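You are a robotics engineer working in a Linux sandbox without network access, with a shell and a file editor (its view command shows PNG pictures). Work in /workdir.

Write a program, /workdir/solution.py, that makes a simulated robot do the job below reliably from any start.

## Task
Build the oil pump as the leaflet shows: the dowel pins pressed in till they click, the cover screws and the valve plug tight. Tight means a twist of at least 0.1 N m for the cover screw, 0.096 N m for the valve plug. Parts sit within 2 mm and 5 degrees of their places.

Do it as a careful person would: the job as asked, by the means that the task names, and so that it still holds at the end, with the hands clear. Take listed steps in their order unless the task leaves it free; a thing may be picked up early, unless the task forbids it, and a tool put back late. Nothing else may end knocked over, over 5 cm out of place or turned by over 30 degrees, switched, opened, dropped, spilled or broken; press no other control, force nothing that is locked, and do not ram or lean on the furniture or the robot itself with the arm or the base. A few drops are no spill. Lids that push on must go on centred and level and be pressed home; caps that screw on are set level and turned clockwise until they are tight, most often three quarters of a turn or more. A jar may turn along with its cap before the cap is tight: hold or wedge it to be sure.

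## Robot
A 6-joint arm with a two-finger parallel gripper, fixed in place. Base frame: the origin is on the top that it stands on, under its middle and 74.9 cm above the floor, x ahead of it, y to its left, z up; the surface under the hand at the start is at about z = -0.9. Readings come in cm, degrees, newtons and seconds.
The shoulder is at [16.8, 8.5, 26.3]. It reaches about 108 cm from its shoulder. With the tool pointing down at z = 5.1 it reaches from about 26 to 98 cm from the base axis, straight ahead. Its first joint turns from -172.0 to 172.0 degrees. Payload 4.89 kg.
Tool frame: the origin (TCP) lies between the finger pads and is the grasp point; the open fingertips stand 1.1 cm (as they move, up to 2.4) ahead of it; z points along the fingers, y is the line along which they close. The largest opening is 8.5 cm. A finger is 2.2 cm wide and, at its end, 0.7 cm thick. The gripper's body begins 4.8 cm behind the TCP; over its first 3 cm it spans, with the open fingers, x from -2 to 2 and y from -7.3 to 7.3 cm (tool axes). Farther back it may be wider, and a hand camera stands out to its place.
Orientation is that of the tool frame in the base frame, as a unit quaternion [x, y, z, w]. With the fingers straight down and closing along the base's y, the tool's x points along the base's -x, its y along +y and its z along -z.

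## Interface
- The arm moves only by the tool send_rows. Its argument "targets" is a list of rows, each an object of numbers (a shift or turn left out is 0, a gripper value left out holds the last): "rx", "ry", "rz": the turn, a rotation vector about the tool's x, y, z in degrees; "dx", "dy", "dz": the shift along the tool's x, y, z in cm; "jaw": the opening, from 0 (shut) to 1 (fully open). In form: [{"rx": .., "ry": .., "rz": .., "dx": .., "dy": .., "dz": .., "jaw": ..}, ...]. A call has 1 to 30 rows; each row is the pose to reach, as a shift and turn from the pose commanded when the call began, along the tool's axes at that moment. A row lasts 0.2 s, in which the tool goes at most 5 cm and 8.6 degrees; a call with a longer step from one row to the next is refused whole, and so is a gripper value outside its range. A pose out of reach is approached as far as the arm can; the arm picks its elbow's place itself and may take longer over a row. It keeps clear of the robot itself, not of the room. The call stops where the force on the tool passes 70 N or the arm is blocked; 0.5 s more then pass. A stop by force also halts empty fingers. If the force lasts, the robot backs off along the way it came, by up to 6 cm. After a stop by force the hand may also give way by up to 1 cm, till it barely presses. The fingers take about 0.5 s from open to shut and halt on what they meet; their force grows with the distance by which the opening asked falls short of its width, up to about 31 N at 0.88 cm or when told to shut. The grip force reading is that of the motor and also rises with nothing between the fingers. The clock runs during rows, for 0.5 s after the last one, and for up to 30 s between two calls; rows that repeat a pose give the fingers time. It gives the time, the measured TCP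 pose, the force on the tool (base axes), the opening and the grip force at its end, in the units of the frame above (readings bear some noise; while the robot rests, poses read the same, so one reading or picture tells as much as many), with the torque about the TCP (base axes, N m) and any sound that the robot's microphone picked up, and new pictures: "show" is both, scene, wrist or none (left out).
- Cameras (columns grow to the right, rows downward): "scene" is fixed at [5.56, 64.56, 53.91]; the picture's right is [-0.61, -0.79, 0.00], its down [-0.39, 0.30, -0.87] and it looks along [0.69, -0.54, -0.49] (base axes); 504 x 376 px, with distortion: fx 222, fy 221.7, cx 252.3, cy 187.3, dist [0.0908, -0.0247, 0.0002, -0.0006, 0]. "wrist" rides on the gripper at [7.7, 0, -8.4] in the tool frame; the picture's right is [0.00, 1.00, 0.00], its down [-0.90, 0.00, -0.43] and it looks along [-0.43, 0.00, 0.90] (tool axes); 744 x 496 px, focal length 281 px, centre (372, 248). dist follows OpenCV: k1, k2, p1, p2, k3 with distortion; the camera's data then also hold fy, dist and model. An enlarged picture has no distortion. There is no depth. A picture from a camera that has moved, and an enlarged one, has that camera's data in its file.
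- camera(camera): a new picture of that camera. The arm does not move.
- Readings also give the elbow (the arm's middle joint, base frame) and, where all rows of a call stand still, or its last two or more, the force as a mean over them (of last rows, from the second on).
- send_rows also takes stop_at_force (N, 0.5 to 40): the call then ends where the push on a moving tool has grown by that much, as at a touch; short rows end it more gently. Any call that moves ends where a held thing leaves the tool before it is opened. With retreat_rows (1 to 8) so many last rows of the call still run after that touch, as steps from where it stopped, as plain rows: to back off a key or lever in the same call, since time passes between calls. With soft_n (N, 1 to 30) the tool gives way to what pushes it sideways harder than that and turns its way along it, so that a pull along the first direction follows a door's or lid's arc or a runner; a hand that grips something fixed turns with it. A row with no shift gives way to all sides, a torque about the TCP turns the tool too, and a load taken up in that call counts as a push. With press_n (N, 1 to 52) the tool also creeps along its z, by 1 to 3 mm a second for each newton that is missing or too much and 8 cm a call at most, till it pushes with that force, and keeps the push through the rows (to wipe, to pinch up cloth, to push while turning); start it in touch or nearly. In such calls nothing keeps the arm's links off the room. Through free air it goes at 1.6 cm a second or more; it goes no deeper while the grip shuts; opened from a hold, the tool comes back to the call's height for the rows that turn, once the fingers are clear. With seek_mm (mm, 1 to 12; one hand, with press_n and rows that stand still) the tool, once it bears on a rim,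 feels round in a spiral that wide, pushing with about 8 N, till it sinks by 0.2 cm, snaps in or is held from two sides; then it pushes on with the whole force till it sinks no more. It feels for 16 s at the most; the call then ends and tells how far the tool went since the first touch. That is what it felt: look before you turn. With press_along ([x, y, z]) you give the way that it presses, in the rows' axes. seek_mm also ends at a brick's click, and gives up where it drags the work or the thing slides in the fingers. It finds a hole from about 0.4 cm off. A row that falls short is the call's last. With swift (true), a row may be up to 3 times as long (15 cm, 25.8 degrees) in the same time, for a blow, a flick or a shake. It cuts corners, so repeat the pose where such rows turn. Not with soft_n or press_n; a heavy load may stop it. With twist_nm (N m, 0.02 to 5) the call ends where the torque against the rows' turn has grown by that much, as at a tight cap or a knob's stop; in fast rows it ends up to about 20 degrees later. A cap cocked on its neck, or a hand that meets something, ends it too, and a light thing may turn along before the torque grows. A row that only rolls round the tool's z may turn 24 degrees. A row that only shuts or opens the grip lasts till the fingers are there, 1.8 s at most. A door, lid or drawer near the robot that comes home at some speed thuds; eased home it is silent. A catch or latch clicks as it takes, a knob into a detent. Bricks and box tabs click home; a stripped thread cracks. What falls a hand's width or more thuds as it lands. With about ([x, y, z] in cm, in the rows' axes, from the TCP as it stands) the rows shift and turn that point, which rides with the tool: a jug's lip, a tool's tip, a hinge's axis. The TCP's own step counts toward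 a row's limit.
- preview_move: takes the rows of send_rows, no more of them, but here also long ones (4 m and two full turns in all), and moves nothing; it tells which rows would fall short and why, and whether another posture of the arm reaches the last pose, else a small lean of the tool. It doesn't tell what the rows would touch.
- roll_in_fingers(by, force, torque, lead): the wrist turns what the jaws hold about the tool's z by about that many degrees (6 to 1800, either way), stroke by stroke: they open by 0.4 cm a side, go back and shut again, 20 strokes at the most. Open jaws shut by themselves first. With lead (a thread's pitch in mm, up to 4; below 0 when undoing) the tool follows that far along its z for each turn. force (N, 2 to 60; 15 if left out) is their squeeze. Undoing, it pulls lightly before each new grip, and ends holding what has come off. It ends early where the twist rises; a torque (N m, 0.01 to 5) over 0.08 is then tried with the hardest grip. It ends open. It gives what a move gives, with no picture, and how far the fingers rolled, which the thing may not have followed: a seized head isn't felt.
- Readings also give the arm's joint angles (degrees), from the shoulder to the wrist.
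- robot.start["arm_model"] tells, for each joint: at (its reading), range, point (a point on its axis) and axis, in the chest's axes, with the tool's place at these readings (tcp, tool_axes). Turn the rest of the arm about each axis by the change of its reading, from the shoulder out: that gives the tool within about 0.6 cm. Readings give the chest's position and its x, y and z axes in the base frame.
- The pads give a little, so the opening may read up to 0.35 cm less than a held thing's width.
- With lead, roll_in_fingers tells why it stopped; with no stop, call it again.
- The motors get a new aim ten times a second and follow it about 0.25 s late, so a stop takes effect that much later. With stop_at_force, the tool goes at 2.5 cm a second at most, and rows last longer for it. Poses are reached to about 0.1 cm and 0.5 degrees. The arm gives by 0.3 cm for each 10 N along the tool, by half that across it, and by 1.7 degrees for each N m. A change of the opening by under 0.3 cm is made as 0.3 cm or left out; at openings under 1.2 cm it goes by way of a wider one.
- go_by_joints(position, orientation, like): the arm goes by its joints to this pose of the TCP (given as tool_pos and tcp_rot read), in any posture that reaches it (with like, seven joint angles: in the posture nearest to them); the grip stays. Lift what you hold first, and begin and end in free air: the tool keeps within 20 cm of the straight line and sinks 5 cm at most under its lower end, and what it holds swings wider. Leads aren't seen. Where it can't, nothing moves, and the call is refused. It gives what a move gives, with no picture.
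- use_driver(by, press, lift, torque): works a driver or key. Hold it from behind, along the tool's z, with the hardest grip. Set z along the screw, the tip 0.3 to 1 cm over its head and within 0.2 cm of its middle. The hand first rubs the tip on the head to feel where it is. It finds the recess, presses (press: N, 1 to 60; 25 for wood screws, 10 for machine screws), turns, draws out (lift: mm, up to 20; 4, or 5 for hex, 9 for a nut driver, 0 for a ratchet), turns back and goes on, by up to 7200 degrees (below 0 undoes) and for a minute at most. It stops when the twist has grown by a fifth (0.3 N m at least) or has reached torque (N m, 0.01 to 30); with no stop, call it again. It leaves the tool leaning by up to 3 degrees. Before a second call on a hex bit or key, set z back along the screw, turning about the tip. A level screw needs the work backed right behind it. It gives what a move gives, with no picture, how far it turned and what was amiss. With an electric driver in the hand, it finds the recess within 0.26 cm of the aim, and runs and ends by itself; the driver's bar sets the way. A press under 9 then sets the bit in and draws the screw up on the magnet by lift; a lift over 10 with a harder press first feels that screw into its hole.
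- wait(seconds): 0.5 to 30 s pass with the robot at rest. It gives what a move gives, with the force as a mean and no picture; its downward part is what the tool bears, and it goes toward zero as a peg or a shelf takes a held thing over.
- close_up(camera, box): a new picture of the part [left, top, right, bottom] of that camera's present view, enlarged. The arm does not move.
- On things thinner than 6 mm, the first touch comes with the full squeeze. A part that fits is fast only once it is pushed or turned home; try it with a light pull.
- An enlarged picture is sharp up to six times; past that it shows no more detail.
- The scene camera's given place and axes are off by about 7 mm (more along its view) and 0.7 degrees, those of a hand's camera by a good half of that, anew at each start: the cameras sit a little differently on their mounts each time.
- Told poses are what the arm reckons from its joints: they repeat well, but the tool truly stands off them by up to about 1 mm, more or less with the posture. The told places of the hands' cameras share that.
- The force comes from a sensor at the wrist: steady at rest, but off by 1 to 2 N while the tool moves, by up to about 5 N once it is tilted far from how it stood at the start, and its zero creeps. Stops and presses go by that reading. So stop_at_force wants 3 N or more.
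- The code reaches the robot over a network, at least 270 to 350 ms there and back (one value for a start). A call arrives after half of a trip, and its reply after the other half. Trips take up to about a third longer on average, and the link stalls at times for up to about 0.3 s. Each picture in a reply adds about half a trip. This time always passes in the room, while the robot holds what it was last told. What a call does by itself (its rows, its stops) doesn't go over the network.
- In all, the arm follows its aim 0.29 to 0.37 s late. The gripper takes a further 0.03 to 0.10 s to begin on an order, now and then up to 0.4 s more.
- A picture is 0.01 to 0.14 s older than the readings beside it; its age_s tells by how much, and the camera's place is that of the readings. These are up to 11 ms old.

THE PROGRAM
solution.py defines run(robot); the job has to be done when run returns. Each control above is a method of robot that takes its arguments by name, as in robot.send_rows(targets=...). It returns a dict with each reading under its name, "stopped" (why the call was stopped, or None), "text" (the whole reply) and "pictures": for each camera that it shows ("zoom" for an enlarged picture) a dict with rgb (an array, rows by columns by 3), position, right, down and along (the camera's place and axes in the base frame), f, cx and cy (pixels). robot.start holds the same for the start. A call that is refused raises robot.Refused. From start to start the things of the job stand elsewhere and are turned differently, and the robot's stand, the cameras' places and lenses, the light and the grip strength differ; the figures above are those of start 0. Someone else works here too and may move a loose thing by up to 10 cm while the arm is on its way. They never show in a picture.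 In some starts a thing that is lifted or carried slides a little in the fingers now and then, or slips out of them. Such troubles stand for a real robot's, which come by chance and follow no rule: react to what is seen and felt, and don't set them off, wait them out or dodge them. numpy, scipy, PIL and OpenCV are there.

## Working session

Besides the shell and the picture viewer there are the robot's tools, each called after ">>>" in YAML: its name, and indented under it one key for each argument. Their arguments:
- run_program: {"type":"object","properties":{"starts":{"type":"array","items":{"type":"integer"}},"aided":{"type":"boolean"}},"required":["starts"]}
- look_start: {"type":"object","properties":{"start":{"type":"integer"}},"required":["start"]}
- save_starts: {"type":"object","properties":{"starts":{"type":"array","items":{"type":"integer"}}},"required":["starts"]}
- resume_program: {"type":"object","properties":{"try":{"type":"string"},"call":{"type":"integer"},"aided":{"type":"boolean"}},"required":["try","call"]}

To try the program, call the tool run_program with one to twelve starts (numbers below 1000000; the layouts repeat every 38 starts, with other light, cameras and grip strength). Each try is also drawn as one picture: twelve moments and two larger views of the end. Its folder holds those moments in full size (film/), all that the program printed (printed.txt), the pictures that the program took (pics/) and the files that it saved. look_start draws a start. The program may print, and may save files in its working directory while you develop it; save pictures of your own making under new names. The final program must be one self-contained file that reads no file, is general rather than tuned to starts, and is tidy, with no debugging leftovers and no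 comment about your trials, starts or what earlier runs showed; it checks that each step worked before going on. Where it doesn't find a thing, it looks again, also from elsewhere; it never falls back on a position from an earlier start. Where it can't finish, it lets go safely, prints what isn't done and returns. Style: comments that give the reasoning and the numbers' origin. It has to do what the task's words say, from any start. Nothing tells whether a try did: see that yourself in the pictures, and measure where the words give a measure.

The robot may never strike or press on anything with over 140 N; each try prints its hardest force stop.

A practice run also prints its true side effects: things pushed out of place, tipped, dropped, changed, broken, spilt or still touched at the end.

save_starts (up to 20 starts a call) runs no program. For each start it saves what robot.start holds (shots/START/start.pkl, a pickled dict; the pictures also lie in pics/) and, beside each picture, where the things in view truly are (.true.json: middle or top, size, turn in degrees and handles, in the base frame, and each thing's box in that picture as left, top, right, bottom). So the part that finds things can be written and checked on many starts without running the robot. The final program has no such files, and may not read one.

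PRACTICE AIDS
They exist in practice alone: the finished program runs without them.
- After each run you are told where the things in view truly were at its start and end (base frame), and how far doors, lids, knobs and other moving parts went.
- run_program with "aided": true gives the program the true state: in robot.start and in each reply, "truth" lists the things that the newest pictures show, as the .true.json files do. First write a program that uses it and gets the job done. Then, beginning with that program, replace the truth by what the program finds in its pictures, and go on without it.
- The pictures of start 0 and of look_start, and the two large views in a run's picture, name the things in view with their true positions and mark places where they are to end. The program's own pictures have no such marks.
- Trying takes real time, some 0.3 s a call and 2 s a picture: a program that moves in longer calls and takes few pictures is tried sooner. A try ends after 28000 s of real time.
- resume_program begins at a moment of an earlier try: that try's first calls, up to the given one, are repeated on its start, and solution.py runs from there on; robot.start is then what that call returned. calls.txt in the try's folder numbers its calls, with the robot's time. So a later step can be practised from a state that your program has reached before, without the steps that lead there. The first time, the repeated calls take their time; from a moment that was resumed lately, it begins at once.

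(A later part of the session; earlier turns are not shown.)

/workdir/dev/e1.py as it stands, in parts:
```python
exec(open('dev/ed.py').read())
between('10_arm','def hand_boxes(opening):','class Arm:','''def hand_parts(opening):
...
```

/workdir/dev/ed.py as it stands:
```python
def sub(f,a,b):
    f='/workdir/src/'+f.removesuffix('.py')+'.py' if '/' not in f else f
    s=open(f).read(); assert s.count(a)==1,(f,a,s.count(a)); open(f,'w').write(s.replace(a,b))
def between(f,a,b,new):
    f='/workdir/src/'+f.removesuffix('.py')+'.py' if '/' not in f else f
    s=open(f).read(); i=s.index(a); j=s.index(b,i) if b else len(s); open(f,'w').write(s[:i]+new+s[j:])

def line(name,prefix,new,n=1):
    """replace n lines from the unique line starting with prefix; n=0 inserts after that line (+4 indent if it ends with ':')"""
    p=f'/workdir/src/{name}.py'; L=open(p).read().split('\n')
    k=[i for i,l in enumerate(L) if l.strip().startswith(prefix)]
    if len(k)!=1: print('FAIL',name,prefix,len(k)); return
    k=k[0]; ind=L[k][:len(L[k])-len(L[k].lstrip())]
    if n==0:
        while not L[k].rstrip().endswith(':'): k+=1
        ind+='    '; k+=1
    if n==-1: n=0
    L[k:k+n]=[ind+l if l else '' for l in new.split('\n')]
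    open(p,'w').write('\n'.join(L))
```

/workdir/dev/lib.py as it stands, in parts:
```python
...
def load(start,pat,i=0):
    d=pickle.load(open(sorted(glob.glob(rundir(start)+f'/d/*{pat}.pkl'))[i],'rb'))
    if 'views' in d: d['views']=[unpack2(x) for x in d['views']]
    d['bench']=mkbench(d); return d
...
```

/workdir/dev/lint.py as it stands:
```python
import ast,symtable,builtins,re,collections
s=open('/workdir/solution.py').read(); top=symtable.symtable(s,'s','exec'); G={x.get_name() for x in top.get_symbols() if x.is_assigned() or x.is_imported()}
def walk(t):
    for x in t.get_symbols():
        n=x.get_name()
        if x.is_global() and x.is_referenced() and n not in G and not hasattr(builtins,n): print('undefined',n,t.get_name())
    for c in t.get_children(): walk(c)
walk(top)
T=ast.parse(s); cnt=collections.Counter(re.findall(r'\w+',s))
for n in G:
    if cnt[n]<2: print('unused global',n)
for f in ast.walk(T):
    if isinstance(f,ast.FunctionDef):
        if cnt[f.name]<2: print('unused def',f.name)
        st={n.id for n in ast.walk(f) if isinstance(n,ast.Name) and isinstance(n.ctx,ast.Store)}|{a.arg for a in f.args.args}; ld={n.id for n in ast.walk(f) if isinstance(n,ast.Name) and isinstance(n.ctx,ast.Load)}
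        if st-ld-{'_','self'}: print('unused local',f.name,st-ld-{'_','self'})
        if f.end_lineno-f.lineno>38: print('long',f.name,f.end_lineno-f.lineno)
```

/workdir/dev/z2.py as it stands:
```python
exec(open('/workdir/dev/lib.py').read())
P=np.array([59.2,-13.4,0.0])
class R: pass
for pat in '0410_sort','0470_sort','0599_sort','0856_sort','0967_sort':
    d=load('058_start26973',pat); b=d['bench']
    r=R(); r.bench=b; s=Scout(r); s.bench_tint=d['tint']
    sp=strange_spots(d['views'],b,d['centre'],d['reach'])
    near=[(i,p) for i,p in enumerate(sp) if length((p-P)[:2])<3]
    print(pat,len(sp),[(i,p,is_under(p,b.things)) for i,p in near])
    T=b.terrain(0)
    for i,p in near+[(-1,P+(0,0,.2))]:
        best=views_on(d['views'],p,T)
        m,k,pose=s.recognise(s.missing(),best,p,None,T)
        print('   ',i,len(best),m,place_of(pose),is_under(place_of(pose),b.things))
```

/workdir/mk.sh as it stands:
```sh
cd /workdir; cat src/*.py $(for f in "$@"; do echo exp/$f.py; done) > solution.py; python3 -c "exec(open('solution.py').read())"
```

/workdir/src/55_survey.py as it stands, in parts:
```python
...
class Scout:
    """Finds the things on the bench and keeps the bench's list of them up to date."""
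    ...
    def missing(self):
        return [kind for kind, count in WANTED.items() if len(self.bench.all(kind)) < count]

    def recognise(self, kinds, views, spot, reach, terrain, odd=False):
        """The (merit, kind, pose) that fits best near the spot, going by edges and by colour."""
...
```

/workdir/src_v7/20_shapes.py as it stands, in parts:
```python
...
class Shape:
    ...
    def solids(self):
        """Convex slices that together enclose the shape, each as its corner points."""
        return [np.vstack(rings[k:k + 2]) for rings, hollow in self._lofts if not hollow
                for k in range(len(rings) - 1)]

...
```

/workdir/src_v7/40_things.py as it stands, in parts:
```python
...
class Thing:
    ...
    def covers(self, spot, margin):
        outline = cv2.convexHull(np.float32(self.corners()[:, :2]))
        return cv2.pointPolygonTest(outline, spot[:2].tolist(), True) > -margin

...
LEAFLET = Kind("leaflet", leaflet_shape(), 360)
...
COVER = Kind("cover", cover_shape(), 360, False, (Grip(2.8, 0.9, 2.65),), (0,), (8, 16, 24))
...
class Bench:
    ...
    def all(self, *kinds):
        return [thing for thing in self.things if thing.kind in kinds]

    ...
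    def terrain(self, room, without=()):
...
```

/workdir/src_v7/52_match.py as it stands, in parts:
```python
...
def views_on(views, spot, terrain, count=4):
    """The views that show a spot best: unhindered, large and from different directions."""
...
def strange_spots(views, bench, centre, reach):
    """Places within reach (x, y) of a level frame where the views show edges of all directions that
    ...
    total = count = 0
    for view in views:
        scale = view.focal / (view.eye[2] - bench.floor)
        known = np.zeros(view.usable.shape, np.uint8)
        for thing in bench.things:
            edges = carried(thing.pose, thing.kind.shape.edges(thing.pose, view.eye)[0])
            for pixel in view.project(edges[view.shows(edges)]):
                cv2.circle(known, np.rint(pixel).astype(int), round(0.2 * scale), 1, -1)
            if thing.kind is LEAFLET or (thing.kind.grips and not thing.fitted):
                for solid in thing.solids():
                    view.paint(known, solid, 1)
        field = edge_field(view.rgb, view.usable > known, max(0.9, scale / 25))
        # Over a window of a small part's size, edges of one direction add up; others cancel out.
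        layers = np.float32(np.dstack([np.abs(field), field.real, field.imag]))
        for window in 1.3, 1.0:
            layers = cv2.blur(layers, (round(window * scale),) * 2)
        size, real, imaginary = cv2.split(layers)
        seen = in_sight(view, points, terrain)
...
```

```bash
cd /workdir && python3 - <<'E'
exec(open('dev/ed.py').read())
sub('src/52_match.py','''            if thing.kind is LEAFLET or (thing.kind.grips and not thing.fitted):
''','''            loose = thing.kind.grips and not thing.fitted
            if thing.kind is LEAFLET or (loose and thing.kind is not COVER):  # nothing lies on these
''')
E
python3 dev/z2.py; bash mk.sh dbg dbg2; awk 'length>100' src/*.py
```

```text
0410_sort 10 [(0, array([ 59.06, -14.33,   0.22]), False)]
    0 4 0.47281593721041026 [ 59.2  -13.37  -0.03] True
    -1 4 0.45952075598786574 [ 59.19 -13.37  -0.03] True
0470_sort 11 [(3, array([ 59.16, -12.55,   0.22]), False)]
    3 2 0.5004211916500029 [ 59.19 -13.42  -0.13] True
    -1 2 0.4951650743383314 [ 59.2  -13.4   -0.11] True
0599_sort 26 [(2, array([ 58.89, -14.16,   0.22]), False)]
    2 4 0.47211098518469125 [ 59.17 -13.39   0.05] True
    -1 4 0.47201799390898136 [ 59.17 -13.39   0.06] True
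0856_sort 31 [(2, array([ 58.82, -14.24,   0.22]), False)]
    2 4 0.49407660660594305 [ 59.21 -13.47  -0.16] True
    -1 4 0.49891995590282723 [ 59.21 -13.47  -0.16] True
0967_sort 27 [(3, array([ 58.85, -14.2 ,   0.22]), False)]
    3 4 0.45641592609378295 [ 59.16 -13.4    0.1 ] True
    -1 4 0.45591511789291905 [ 59.15 -13.4    0.09] True
            if thing.kind is LEAFLET or (loose and thing.kind is not COVER):  # nothing lies on these
```

```bash
cd /workdir && python3 - <<'E'
exec(open('dev/ed.py').read())
sub('src/52_match.py','''            loose = thing.kind.grips and not thing.fitted
            if thing.kind is LEAFLET or (loose and thing.kind is not COVER):  # nothing lies on these
                for solid in thing.solids():
''','''            loose = thing.kind.grips and not thing.fitted
            if thing.kind is LEAFLET or (loose and thing.kind is not COVER):
                for solid in thing.solids():  # nothing comes to rest on these
''')
E
cat > dev/z4.py <<'E'
exec(open('/workdir/dev/lib.py').read())
class R: pass
for pat in '0410_sort','0470_sort','0599_sort','0279_sort':
    d=load('058_start26973',pat); b=d['bench']
    r=R(); r.bench=b; s=Scout(r); s.bench_tint=d['tint']
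    sp=strange_spots(d['views'],b,d['centre'],d['reach']); T=b.terrain(0)
    for i,p in enumerate(sp):
        if b.all(COVER)[0].covers(p,1.2):
            best=views_on(d['views'],p,T)
            if len(best)>1:
                m,k,pose=s.recognise(s.missing(),best,p,None,T); print(pat,i,p,k.name,round(m,2))
E
python3 dev/z4.py; bash mk.sh dbg dbg2; awk 'length>100' src/*.py; echo /workdir/runs/058_start26973/d/0386_step.pkl > resume.txt; sed -n 384,388p runs/058_start26973/calls.txt
```

```text
0410_sort 0 [ 59.06 -14.33   0.22] dowel pin 0.47
0410_sort 1 [ 62.31 -13.33   0.93] dowel pin 0.0
0410_sort 2 [ 65.06 -10.83   0.93] dowel pin 0.0
0410_sort 3 [ 65.56 -14.33   0.93] dowel pin 0.0
0410_sort 5 [63.31 -7.83  0.22] dowel pin 0.28
0410_sort 6 [65.81 -7.58  0.22] dowel pin 0.0
0470_sort 3 [ 59.16 -12.55   0.22] dowel pin 0.5
0470_sort 4 [63.16 -7.55  0.22] dowel pin 0.32
0470_sort 6 [ 64.66 -10.55   0.93] dowel pin 0.0
0470_sort 7 [65.66 -7.3   0.22] dowel pin 0.0
0470_sort 8 [ 62.41 -12.55   0.93] dowel pin 0.0
0599_sort 2 [ 58.89 -14.16   0.22] dowel pin 0.47
0599_sort 3 [ 62.34 -13.13   0.93] dowel pin 0.0
0599_sort 4 [ 64.96 -10.76   0.93] dowel pin 0.0
0599_sort 6 [ 65.48 -14.44   0.93] dowel pin 0.24
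0599_sort 8 [62.91 -7.75  0.22] dowel pin 0.0
0599_sort 16 [66.07 -7.46  0.22] dowel pin 0.0
0279_sort 3 [ 59.08 -11.33   0.22] inner rotor 0.43
0279_sort 5 [ 64.83 -10.58   0.93] inner rotor 0.0
0279_sort 6 [ 59.08 -14.33   0.22] inner rotor 0.43
0279_sort 7 [ 62.33 -13.33   0.93] inner rotor 0.0
0279_sort 9 [ 60.58 -12.83   0.93] inner rotor 0.42
0279_sort 11 [ 65.58 -14.08   0.93] inner rotor 0.0
0279_sort 13 [63.08 -7.83  0.22] inner rotor 0.0
0279_sort 16 [66.08 -7.33  0.22] inner rotor 0.0
384 537.9 s preview_move
385 540.4 s send_rows
386 540.7 s close_up
387 541.4 s preview_move
388 544.4 s send_rows
```

>>> resume_program:
  try: "058_start26973"
  call: 386

```text
start 26973: the program ran to its end; ended at 2140 s after 668 calls; force stops 0; side effects: none; picture: runs/059_start26973/film.png
truly, at the start (base frame, cm): outer rotor middle [81.6, -7.3, 3.7], turned 144.0 degrees; inner rotor middle [54.4, -4.7, 2.5], turned 98.0 degrees; pump cover middle [64.3, -12.0, 1.1], turned -18.0 degrees; relief plunger middle [48.4, -10.6, 0.6], turned 149.0 degrees; relief spring middle [62.2, 24.8, 0.7], turned 0.0 degrees; dowel pin middle [67.0, 12.4, 0.0], turned -100.0 degrees; cover screw middle [29.9, 8.3, 0.0], turned -133.0 degrees; cover screw middle [47.4, 6.6, 0.0], turned -89.0 degrees; cover screw middle [53.5, 26.4, 0.0], turned 132.0 degrees; valve plug middle [65.7, 17.3, 0.7], turned -51.0 degrees; screw block middle [44.3, 18.7, 0.5], turned 140.0 degrees; stubby screwdriver middle [36.6, 3.1, 5.3], turned -134.0 degrees
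truly, at the end (base frame, cm): pump cover middle [62.8, 1.3, 7.1], turned 140.0 degrees; dowel pin middle [59.7, 2.7, 5.8], turned 140.0 degrees; dowel pin middle [64.7, -1.4, 5.8], turned 5.0 degrees; cover screw middle [60.7, -1.1, 5.6], turned -165.0 degrees; cover screw middle [66.9, 1.5, 5.6], turned -78.0 degrees; cover screw middle [62.1, 5.5, 5.6], turned 59.0 degrees; valve plug middle [56.9, 7.0, 6.7], turned -39.0 degrees; rotor block middle [79.5, -4.1, 1.1], turned 124.0 degrees; stubby screwdriver middle [36.6, 3.2, 5.3], turned -135.0 degrees; screw block middle [44.3, 18.7, 0.5], turned 140.0 degrees; screwdriver stand middle [36.8, 3.4, 1.7], turned 131.0 degrees; leaflet middle [42.1, -26.8, 12.9], turned 142.0 degrees
dowel pin 2: a move ended early: stopped in row 8: the held thing left the tool; the commanded pose is now the measured one
The pump is built.
```

```bash
cd /workdir && rm resume.txt; head -50 runs/059_start26973/log.txt | cut -c1-200; cat src/00_head.py src/60_grasp.py
```

```text
[386 541] STEP dowel pin 2
[395 552]  locate dowel pin False 0.06 [-1.23 12.86 -5.64] t86.2 h-95 y-96.8 moved 0.00
[410 572] sort_out (16, 16) ['dowel pin']
[419 584]  examine [-6.8 14.2 -5.6] [(0.75, 'dowel pin')] [-6.77 14.23 -5.6 ] t90.2 h-60 y120.2
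[419 584]   still missing []
[428 595]  locate dowel pin True 0.62 [-6.77 14.23 -5.62] t89.9 h-60 y-62.3 moved 0.03
[429 595]  grasp w2.22 open2.8 lean90 tilt15 cam0.3 tipmid [ 0.01  0.91 -0.  ]
[433 606]    hover [-0.04  0.03  0.01] 0.91
[437 612]    in hand [-0.   -0.04 -0.04] [ -0. -14.   0.] 0.93 2.21
[441 626]    feel True [0.04 0.02 0.58] F[-0.1, 0.0, 1.2] Tz0.0 o2.21 
[443 630]  laid [ 33.43 -19.73  -5.55] t89.9 h-36 y-125.7
[453 642]  locate dowel pin True 0.77 [ 33.62 -19.5   -5.65] t89.3 h-36 y-37.1 moved 0.32
[455 642]  grasp w0.77 open2.3 lean30 tilt59 cam0.9 tipmid [-0.66  0.   -0.11]
[459 652]    hover [ 0.02 -0.06  0.08] 0.88
[464 660]    ! None stopped in row 8: the held thing left the tool; the commanded pose is now the measured one [] [ 25.63 -15.26   8.04] t133.9 h117 y141.8 F[-2.0, -0.2, 0.1] Tz0.19 o0.0 thud
[464 660] SETBACK a move ended early: stopped in row 8: the held thing left the tool; the commanded pose is now the measured one 
[465 662] STEP dowel pin 2
[474 672]  locate dowel pin False 0.05 [ 25.1  -13.82  -5.41] t75.1 h-54 y-11.9 moved 0.00
[489 692] sort_out (16, 16) ['dowel pin']
[498 704]  examine [ 34.  -20.2  -5.6] [(0.85, 'dowel pin')] [ 33.98 -20.14  -5.59] t90.1 h-40 y139.7
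[498 704]   still missing []
[507 713]  locate dowel pin True 0.82 [ 34.03 -20.15  -5.62] t89.2 h-40 y-40.3 moved 0.05
[509 713]  grasp w0.77 open2.3 lean30 tilt59 cam0.9 tipmid [-0.66  0.   -0.11]
[513 724]    hover [ 0.01 -0.09  0.06] 0.87
[520 737]    in hand [ 0.01 -0.02  0.01] [ 0. -1. -0.] 0.74 0.75
[520 737]    mark [ 0.06  0.   -0.02] 0.62
[522 742]    feel True [-0.05 -0.04  0.19] F[1.8, -1.1, 0.6] Tz0.13 o0.75 
[533 754]  seated dowel pin 0.84 [-3.27  1.47  0.7 ] t1.4 h20 y-0.0
[537 759]    hover [ 0.01 -0.02  0.  ] 0.86
[545 772]    ! None None [] [-3.3   1.46  2.85] t179.7 h47 y144.9 F[-3.0, 0.5, 9.7] Tz0.01 o0.81 snap
[557 786]  seated dowel pin 0.84 [-3.27  1.48  0.14] t0.5 h24 y0.0
[557 786] STEP the cover
[566 796]  locate cover True 0.63 [-10.3   10.29  -5.97] t0.4 h102 y-158.3 moved 0.11
[568 796]  grasp w2.8 open4.3 lean0 tilt0 cam0.0 tipmid [0.   0.   0.86]
[573 813]    hover [ 0.02 -0.02  0.1 ] 0.68
[580 827]    in hand [ 0.03 -0.    0.07] [-0. -0. -0.] 0.76 2.81
[580 827]    mark [0. 0. 0.] 0.18
[582 834]    feel False [0.01 0.01 0.02] F[-1.6, -0.4, 3.9] Tz-0.01 o2.81 
[593 847]  seated cover 0.63 [ 0.24 -0.01  0.04] t0.1 h-105 y0.2
[593 847] STEP setting cover screw 1
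[602 861]  locate cover screw True 0.61 [29.7  16.25 -5.67] t80.1 h-35 y-30.1 moved 0.09
[604 861]  grasp w1.06 open2.6 lean30 tilt50 cam0.8 tipmid [-0.51  0.    0.29]
[608 871]    hover [-0.02 -0.04  0.05] 0.72
[615 884]    in hand [ 0.13  0.02 -0.09] [-0. -0.  0.] 0.76 1.04
[615 884]    mark [ 0.05 -0.04  0.05] 0.84
[617 890]    feel False [-0.01 -0.03  0.27] F[-0.1, -2.3, 3.1] Tz0.16 o1.04 
[628 903]  seated cover screw 0.70 [0.   3.8  0.59] t1.1 h-164 y-140.3
[628 903] STEP setting cover screw 2
[637 914]  locate cover screw True 0.57 [15.16  6.35 -5.63] t80.9 h9 y9.8 moved 0.05
[639 914]  grasp w1.06 open1.6 lean75 tilt6 cam-0.1 tipmid [ 0.42 -0.    1.25]
"""Builds the oil pump in the leaflet's order: outer rotor, inner rotor, two dowel pins, cover,
three cover screws, relief plunger, relief spring, valve plug.

Only the hand camera is used, since the room's camera may stand metres away. Its mount is
calibrated on the pump body. Every thing is found by fitting an edge model to several pictures,
and every grasp and path is checked against what was found. Lengths are in cm, angles in degrees,
forces in N. The sizes of the parts and of the hand were measured in enlarged pictures.
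"""
import functools
import itertools
from contextlib import suppress
from dataclasses import dataclass, replace

import cv2
import numpy as np
from numpy.lib.stride_tricks import sliding_window_view
from scipy import ndimage
from scipy.optimize import least_squares
from scipy.spatial import ConvexHull
from scipy.spatial.transform import Rotation


class Setback(Exception):
    """A step did not work out; whoever catches this looks again and tries anew."""


class NoWay(Setback):
    """The arm cannot get to a pose; it has not moved."""


class Lost(Exception):
    """The job cannot be finished."""


# What is worth another try: a fit to pictures that show nothing useful can fail outright.
MISHAPS = Setback, ValueError, cv2.error


# ------------------------------------------------------------------------------------------------
# Geometry. A pose is a 4 x 4 matrix in the base frame.
# ------------------------------------------------------------------------------------------------

X, Y, UP = np.eye(3)


def length(v):
    return np.linalg.norm(v, axis=-1)


def dot(a, b):
    return (a * b).sum(-1)


def unit(v):
    v = np.asarray(v, float)
    return v / np.maximum(length(v), 1e-12)[..., None]


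def polar(radius, angle, z=0.0):
    return np.array([radius * np.cos(np.radians(angle)), radius * np.sin(np.radians(angle)), z])


def heading(v):
    return float(np.degrees(np.arctan2(v[1], v[0])))


def angle_between(a, b):
    return float(np.degrees(np.arccos(np.clip(unit(a) @ unit(b), -1, 1))))


def wrap(angle, period=360.0):
    return (angle + period / 2) % period - period / 2


def frame(position=(0, 0, 0), rotation=None):
    pose = np.eye(4)
    pose[:3, 3] = position
    if rotation is not None:
        pose[:3, :3] = rotation
    return pose


def shift(x=0.0, y=0.0, z=0.0):
    return frame((x, y, z))


def turn(axis, angle=1.0):
    """A turn about an axis; without an angle, by the axis' length as in a rotation vector."""
    return frame(rotation=cv2.Rodrigues(np.radians(np.asarray(axis, float) * angle))[0])


def turn_vector(pose):
    return np.degrees(Rotation.from_matrix(pose[:3, :3]).as_rotvec())


def inverse(pose):
    return frame(-pose[:3, :3].T @ pose[:3, 3], pose[:3, :3].T)


def place_of(pose):
    return pose[..., :3, 3]


def axis_of(pose):
    return pose[..., :3, 2]


def carried(pose, points):
    """The points of a frame in the frame above it; several poses give several sets of points."""
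    origin = place_of(pose) if pose.ndim == 2 else place_of(pose)[:, None]
    return np.asarray(points, float) @ np.swapaxes(pose[..., :3, :3], -1, -2) + origin


def grid(origin, reach, step):
    """Rows and columns of points within reach (x, y) of a frame's origin, in its plane."""
    xs, ys = np.meshgrid(*(np.arange(-far, far, step) for far in reach))
    return carried(origin, np.dstack([xs, ys, 0 * xs]))


def apart(a, b):
    return length(place_of(a) - place_of(b))


def turned_by(a, b):
    return length(turn_vector(inverse(a) @ b))


def moved(pose, by):
    """The pose shifted along the base's axes."""
    return frame(by) @ pose


def level(position, yaw):
    return frame(position) @ turn(UP, yaw)


def hand_down(position, yaw, tilt=0.0):
    """Fingers down, with the camera's side toward yaw; a positive tilt raises that side."""
    return level(position, yaw) @ turn(X, 180) @ turn(Y, tilt)


def blend(a, b, share):
    """The pose that lies this share of the straight way from a to b."""
    rotation = a @ turn(turn_vector(inverse(a) @ b), share)
    return frame(place_of(a) + share * (place_of(b) - place_of(a)), rotation[:3, :3])


def straight(a, b, step=4.0, step_angle=7.0):
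    """Poses from a to b, without a; the default steps keep under a row's 5 cm and 8.6 degrees."""
    count = int(np.ceil(max(1, apart(a, b) / step, turned_by(a, b) / step_angle)))
    return [blend(a, b, (i + 1) / count) for i in range(count)]


# ------------------------------------------------------------------------------------------------
# Choosing grasps
# ------------------------------------------------------------------------------------------------

LEANS = (0, 15, 30, 38, 45, 52, 62, 75, 90, 115, 140, 160, 180)  # between fingers and a part's axis
FLOOR_GAP = 0.07     # least gap under the fingertips at a grasp
RELEASE_SLACK = 0.8  # by how much the jaws open to let go
RELEASE_GAP = 0.15   # left under the fingers then: the arm's 0.1 of error and half as much again
# Room left beside the fingers, by how much they open wider than the part, and the merit of that.
ROOMS = ((0.1, 0.55, 0.0), (0.25, 0.9, 1.2), (0.7, 1.5, 1.8))


@dataclass
class Seat:
    """Where a part is to be let go."""
    pose: np.ndarray
    entry: float      # so far above that pose, the part is just outside its hole
    shortfall: float  # so far above that pose, it is deep enough to be let go
    mark: tuple       # (shape, pose) of edges nearby, by which a picture corrects the arm's error
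    force: float = 4.0       # with which it is pushed in at the most
    in_line: bool = False    # whether the fingers must be in line with the part, to turn it
    same_turn: bool = False  # whether this very turn is wanted, among those that look alike


@dataclass
class Hold:
    thing: Thing
    width: float
    inner: np.ndarray  # the thing's pose in the tool frame
    opening: float     # with which the fingers come down round it


def opening_for(width, slack):
    """An opening under 1.2 cm is avoided, as the jaws would go there by way of a wider one."""
    return max(1.3, width + slack)


def inside_pad(tool, points, width):
    """How far points lie inside the outline of the pads."""
    x, _, z = carried(inverse(tool), points).T
    depth = fingertip(width) - z
    return np.minimum.reduce([PAD_WIDTH / 2 - np.abs(x), depth, PAD_LENGTH - depth])


@functools.lru_cache(maxsize=None)
def ways_to_hold(kind, grip):
    """Tool poses that close along y on a grip that runs along z, and the merit of each.

    A pad touches a round part along a line. The longer that line, the less the part can swivel;
    and the pads must miss whatever bulges beyond the grip's width."""
    line = np.outer(np.linspace(grip.low, grip.high, 40), UP)
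    span = grip.high - grip.low
    corners = kind.shape.corners
    profile = np.unique(np.c_[length(corners[:, :2]), corners[:, 2]].round(1), axis=0)
    bulges = [(share * np.sqrt(radius ** 2 - grip.width ** 2 / 4), 0, z) for radius, z in profile
              for share in np.linspace(-1, 1, 9) if radius > 0.6 * grip.width and not grip.by_ends]
    tools, merits = [], []
    for lean, side, beyond, z in itertools.product(LEANS, (1, -1), (0.29, 0.44, 0.7, PAD_WIDTH / 2),
                                                   np.arange(grip.low - 1, grip.high + 1, 0.12)):
        x = side * (PAD_WIDTH / 2 * abs(np.cos(np.radians(lean))) - beyond)
        tips = shift(x, 0, z) @ turn(Y, side * lean) @ turn(X, 180)
        tool = tips @ shift(z=-fingertip(grip.width))
        touch = span * np.clip(inside_pad(tool, line, grip.width) / 0.2, 0, 1).mean()
        firmness = min(1, touch / min(span, 0.8))
        if firmness > 0.35 and not (bulges and inside_pad(tool, bulges, grip.width).max() > -0.15):
            tools.append(tool)
            merits.append(2.5 * firmness + 0.5 * beyond - min(lean, 90) / 90)
    return np.array(tools), np.array(merits)


def grip_frames(kind, grip):
    """The frames in a part along whose y the jaws can close on the grip."""
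    if grip.by_ends:
        return np.array([turn(UP, spin) @ turn(Y, 90) @ turn(UP, side)
                         for spin in range(0, 360, 90) for side in (90, 270)])
    spins = np.subtract(grip.flats, 90) if grip.flats else range(0, 360, 6 if kind.period else 12)
    return np.array([turn(UP, spin) for spin in spins])


def comfort(tools):
    """From 0 at a joint's limit to 1 at 20 degrees from every limit."""
    joints = joints_for(tools)[..., None]
    return np.nan_to_num(np.abs(joints - JOINT_RANGES).min((-1, -2)) / 20).clip(0, 1)


def awkwardness(pose, terrain):
    """How many things hinder the arm from taking a lying part from its upper end, with the hand
    leaning by 60 degrees: joints near their limits, or something in the way."""
    yaw = heading(-axis_of(pose))
    tools = np.array([hand_down(place_of(pose) + UP, yaw + off, 60) @ shift(z=-fingertip(2.0))
                      for off in (-15, 0, 15)])
    hindrances = (comfort(tools) < 0.5).sum() + 2 * (terrain.clearance(tools, 2.0) < 0).sum()
    return hindrances * (abs(axis_of(pose)[2]) < 0.5)


def ease_of_seating(tools, seat, terrain, width, coarse=False):
    """The merit of each tool pose at a seat: the fingers let the part go deep, the camera looks
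    down on it, the joints have room. Minus infinity where it cannot be done."""
    shut = [fingertips(width)]
    short = -terrain.clearance(tools, width + RELEASE_SLACK, shut, coarse).reshape(tools.shape[:-2])
    possible = (short <= seat.shortfall) & reachable(moved(tools, (seat.entry + 1.5) * UP))
    possible &= axis_of(tools)[..., 2] < -0.2
    downward = -2 * axis_of(tools)[..., 2] - 0.5 * axis_of(tools @ CAMERA)[..., 2]
    shallow = (short + 0.1).clip(0, 9) / (seat.shortfall + 0.1)
    return np.where(possible, 0.6 * comfort(tools) + downward - 1.5 * shallow, -np.inf)


def alike(tools, tool):
    """Which tool poses are turned less than 20 degrees from this one."""
    return (tools[..., :3, :3] * tool[:3, :3]).sum((-1, -2)) > 1 + 2 * np.cos(np.radians(20))


class Planner:
    """Chooses how to take a thing, among all grips, leans and turns about its axis."""

    def __init__(self, rover, thing):
        self.arm, self.bench, self.thing = rover.arm, rover.bench, thing
        self.terrains = [rover.bench.terrain(room, [thing]) for room, _, _ in ROOMS]
        self.bare = rover.bench.terrain(0, [thing])
        pose, corners = thing.pose, thing.corners()
        if not thing.kind.period:  # round: its frame is turned so that y is level
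            axis = axis_of(pose)
            pose = level(place_of(pose), heading(axis)) @ turn(Y, angle_between(axis, UP))
        # A thing rests on what is under it, so a small gap there is an error of measurement.
        gap = self.bare.gap(corners[corners[:, 2] < corners[:, 2].min() + 0.01])
        self.error = UP * (gap if abs(gap) < 0.25 else 0)
        flips = (0, 180) if thing.kind.flips else (0,)
        self.ends = [moved(pose, -self.error) @ turn(X, flip) for flip in flips]

    def can_reach(self, tool):
        way = sweep(self.arm.aim, tool)
        return way is not None and self.arm.would_reach(way)

    def room_at(self, tools, width, coarse=False):
        """For each tool pose the index of the widest of ROOMS that is free, or -1."""
        shut = [fingertips(width)]
        free = np.flatnonzero((axis_of(tools)[:, 2] < -0.45) & reachable(moved(tools, 3 * UP)))
        free = free[self.bare.gap(carried(tools[free], shut[0][[0, 1, -2, -1]])) > FLOOR_GAP]
        rooms = np.full(len(tools), -1)
        for terrain, (_, slack, _) in zip(self.terrains, ROOMS):
            opening = opening_for(width, slack)
            free = free[terrain.clearance(tools[free], opening, shut, coarse) > FLOOR_GAP]
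            rooms[free] += 1
        return rooms

    def best(self, grip, seat):
        """The (merit, tool pose, Hold) of the best grasp on a grip; if a seat is given, of the best
        that serves there too. The arrays run over the ends, the spins and the ways to hold."""
        kind = self.thing.kind
        holds, merits = ways_to_hold(kind, grip)
        if seat and seat.in_line:
            in_line = (axis_of(holds)[:, 2] < -0.999) & (np.abs(place_of(holds)[:, 0]) < 0.01)
            holds, merits = holds[in_line], merits[in_line]
        in_part = grip_frames(kind, grip)[:, None] @ holds
        tools = np.array(self.ends)[:, None, None] @ in_part
        merits = merits + 0.6 * comfort(tools) - axis_of(tools)[..., 2]
        for tried in self.thing.tried:
            merits -= alike(tools, tried)
        bonus = np.array([merit for _, _, merit in ROOMS] + [-np.inf])
        rooms = self.room_at(tools.reshape(-1, 4, 4), grip.width, True).reshape(merits.shape)
        alternatives = round(360 / kind.period) if kind.period else len(in_part)
        ease = np.zeros((1,) + in_part.shape[:2])
        if seat:  # the part's symmetry lets it be seated in several turns
            seated = (seat.pose @ in_part).reshape(alternatives, -1, len(holds), 4, 4)
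            ease = ease_of_seating(seated, seat, self.bare, grip.width, True)
        for _ in range(400):  # the likeliest is checked closely, till one keeps its promise
            total = merits + bonus[rooms] + np.tile(ease.max(0), (len(ease), 1))
            end, spin, way = choice = np.unravel_index(total.argmax(), total.shape)
            if np.isinf(total[choice]):
                break
            rooms[end, spin] = np.minimum(rooms[end, spin], self.room_at_some(
                tools[end, spin], total[end, spin] > total[choice] - 0.5, grip.width))
            turns = np.s_[:, spin % ease.shape[1], way]
            if seat:
                checked = ease_of_seating(seated[turns], seat, self.bare, grip.width)
                ease[turns] = np.minimum(ease[turns], checked)
            if merits[choice] + bonus[rooms[choice]] + ease[turns].max() < total[choice] - 0.1:
                continue
            if not self.can_reach(tools[choice]):
                merits[alike(tools, tools[choice])] = -np.inf
            elif seat and not self.can_reach(seated[turns][ease[turns].argmax()]):
                ease[alike(seated, seated[turns][ease[turns].argmax()])] = -np.inf
            else:
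                opening = opening_for(grip.width, ROOMS[rooms[choice]][1])
                hold = Hold(self.thing, grip.width, inverse(in_part[spin, way]), opening)
                return total[choice], moved(tools[choice], self.error), hold
        return None

    def room_at_some(self, tools, which, width):
        rooms = np.full(len(tools), len(ROOMS))
        rooms[which] = self.room_at(tools[which], width)
        return rooms

    def for_seat(self, seat):
        """The (tool pose, Hold) of a grasp that serves at the seat, if there is one."""
        grasps = (self.best(grip, seat) for grip in self.thing.kind.grips
                  if not grip.by_ends and (grip.flats or not seat.in_line))
        return next((grasp[1:] for grasp in grasps if grasp), None)

    def anyhow(self):
        """The (tool pose, Hold) of any firm grasp, to lay the thing down in a better place."""
        grasps = filter(None, (self.best(grip, None) for grip in self.thing.kind.grips))
        return max(grasps, key=lambda grasp: grasp[0], default=())[1:]

    def pinch(self, count=150000):
        """For a thing in a corner: a (tool pose, Hold) with the jaws up to 35 degrees askew, as the
        thing turns into line between them, and if need be with the pads' very corners. There are
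        too many such poses to list, so they are drawn at random, the extreme ones most often."""
        random, pose, grasps = np.random.default_rng(len(self.thing.tried)), self.ends[0], []
        terrains = [self.bench.terrain(room) for room in (0.1, 0.17, 0.3)]
        for grip, slack in itertools.product(self.thing.kind.grips, (0.55, 0.9, 1.4)):
            opening, shut = opening_for(grip.width, slack), [fingertips(grip.width)]
            tools = np.tile(np.eye(4), (count, 1, 1))
            angles = random.uniform((0, -64, 168), (360, 64, 192), (count, 3))
            tools[:, :3, :3] = Rotation.from_euler("ZYX", angles, degrees=True).as_matrix()
            skew = np.degrees(np.arcsin(np.abs(tools[:, :3, 1] @ axis_of(pose))))
            skew = 90 - skew if grip.by_ends else skew
            along, across = 2 * random.beta(0.3, 0.3, (2, count)) - 1
            bite = random.uniform(0.16, 0.5, count)  # how far inside the pads the held point is
            along = np.interp(along, (-1, 1), (grip.low, grip.high)) * (not grip.by_ends)
            on_pad = np.c_[across * (0.2 if grip.by_ends else PAD_WIDTH / 2 - bite),
                           random.uniform(-0.3, 0.3, count) * slack, fingertip(grip.width) - bite]
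            held = carried(pose, np.outer(along, UP))
            tools[:, :3, 3] = held - np.einsum("kij,kj->ki", tools[:, :3, :3], on_pad)
            merits = 4 * bite - skew / 50 - np.abs(angles[:, 2] - 180) / 30 + 0.5 * comfort(tools)
            free = np.flatnonzero((skew < 35) & reachable(moved(tools, 3 * UP)))
            free = free[self.bare.gap(carried(tools[free], shut[0])) > FLOOR_GAP]
            for k, terrain in enumerate(terrains):
                for coarse in True, False:
                    free = free[terrain.clearance(tools[free], opening, (), coarse) > FLOOR_GAP]
                    free = free[np.argsort(-merits[free])[:1000]]
                grasps += [(merits[i] + 0.4 * k, tools[i], grip.width, opening) for i in free[:3]]
        for _, tool, width, opening in sorted(grasps, key=lambda grasp: -grasp[0]):
            if self.can_reach(tool):
                hold = Hold(self.thing, width, inverse(tool) @ pose, opening)
                return moved(tool, self.error), hold
        return None

    def stroke(self):
        """For a thing in a corner: tool poses that set the shut fingertips on it and sweep them
        outward. They have no more friction on it than the ground has and cannot drag it. So a lying
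        thing is rolled, fast enough to roll on, and a standing one is tipped by its outer rim."""
        skin = np.vstack([np.vstack(np.linspace(*np.split(solid - self.error, 2), 8))
                          for solid in self.thing.solids()])
        middle, axis = skin.mean(0), axis_of(self.thing.pose)
        cells = np.moveaxis(np.mgrid[-100:101, -100:101, :1], 0, -1)[:, :, 0]
        heights = self.bare.height(middle + 0.1 * cells) - middle[2]
        rooms = sum(ndimage.distance_transform_edt(heights < z).clip(0, 30) for z in (0, 4))

        def room_after(by):
            room = rooms[tuple(np.rint((skin + by - middle)[:, :2] * 10 + 100).astype(int).T)]
            return room.mean() + room.min()

        if abs(axis[2]) > 0.9:
            yaws, leans, overlaps = range(0, 360, 15), (7, 11), (-0.1,)
            height = np.ptp(skin[:, 2])
            sweeps = [[height * (axis_of(turn(Y, tilt)) - UP) for tilt in range(0, end, 8)]
                      for end in (60, 45)]
        else:
            yaws = heading(axis) + np.array([90, 270])
            leans, overlaps = (0, 4, 8, 14), (0.25, 0.4, 0.7, 1.1)
            sweeps = [[0 * X, far * X] for far in (2.5, 1.6, 0.8)]
        gains = {yaw: room_after(polar(1, yaw)) - room_after(0) for yaw in yaws}
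        strokes = []
        for yaw, skew, side, lean, overlap, aside in itertools.product(
                [yaw for yaw in yaws if gains[yaw] > 0], (0, -15, 15), (1, -1), leans, overlaps,
                (0, -0.4, 0.4, -0.8, 0.8)):
            tool = hand_down(middle, yaw + skew + 180 * (side < 0), -side * lean)
            tool = tool @ shift(side * (PAD_WIDTH / 2 - overlap), aside)
            x, y, z = carried(inverse(tool), skin).T
            under = (np.abs(x) < PAD_WIDTH / 2) & (np.abs(y) < 0.5)
            if not under.any() or z[under].min() > z.min() + 0.2:
                continue
            tool = tool @ shift(z=z[under].min() - fingertip(0))
            merit = (1 - lean / 18) * (1 - abs(skew) / 50) * (1 - abs(aside) / 2) * (overlap + 0.3)
            for ways in sweeps:
                path = np.array([moved(tool, way) for way in carried(turn(UP, yaw), ways)])
                if self.terrains[0].clearance(path, 0).min() > 0.25:
                    merit *= gains[yaw] * (1 + comfort(tool)) * length(ways[-1])
                    strokes.append((merit, path))
                    break
        strokes.sort(key=lambda stroke: -stroke[0])
        return next((list(path) for _, path in strokes[:20] if self.can_reach(path[0])), None)
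```

```bash
cd /workdir && ls resume.txt 2>&1; bash mk.sh; python3 dev/lint.py; awk 'length>100' solution.py; wc -l solution.py; grep -n "open(\|pickle\|truth\|import " solution.py; md5sum solution.py; rm -rf runs/04[0-9]*/pics runs/057*/pics; cp solution.py dev/final_candidate_2.py
```

```text
ls: cannot access 'resume.txt': No such file or directory
long best 41
long stroke 44
2613 solution.py
9:import functools
10:import itertools
11:from contextlib import suppress
12:from dataclasses import dataclass, replace
14:import cv2
15:import numpy as np
16:from numpy.lib.stride_tricks import sliding_window_view
17:from scipy import ndimage
18:from scipy.optimize import least_squares
19:from scipy.spatial import ConvexHull
20:from scipy.spatial.transform import Rotation
c5186e05c9f39248de9599743cf588f5  solution.py
```

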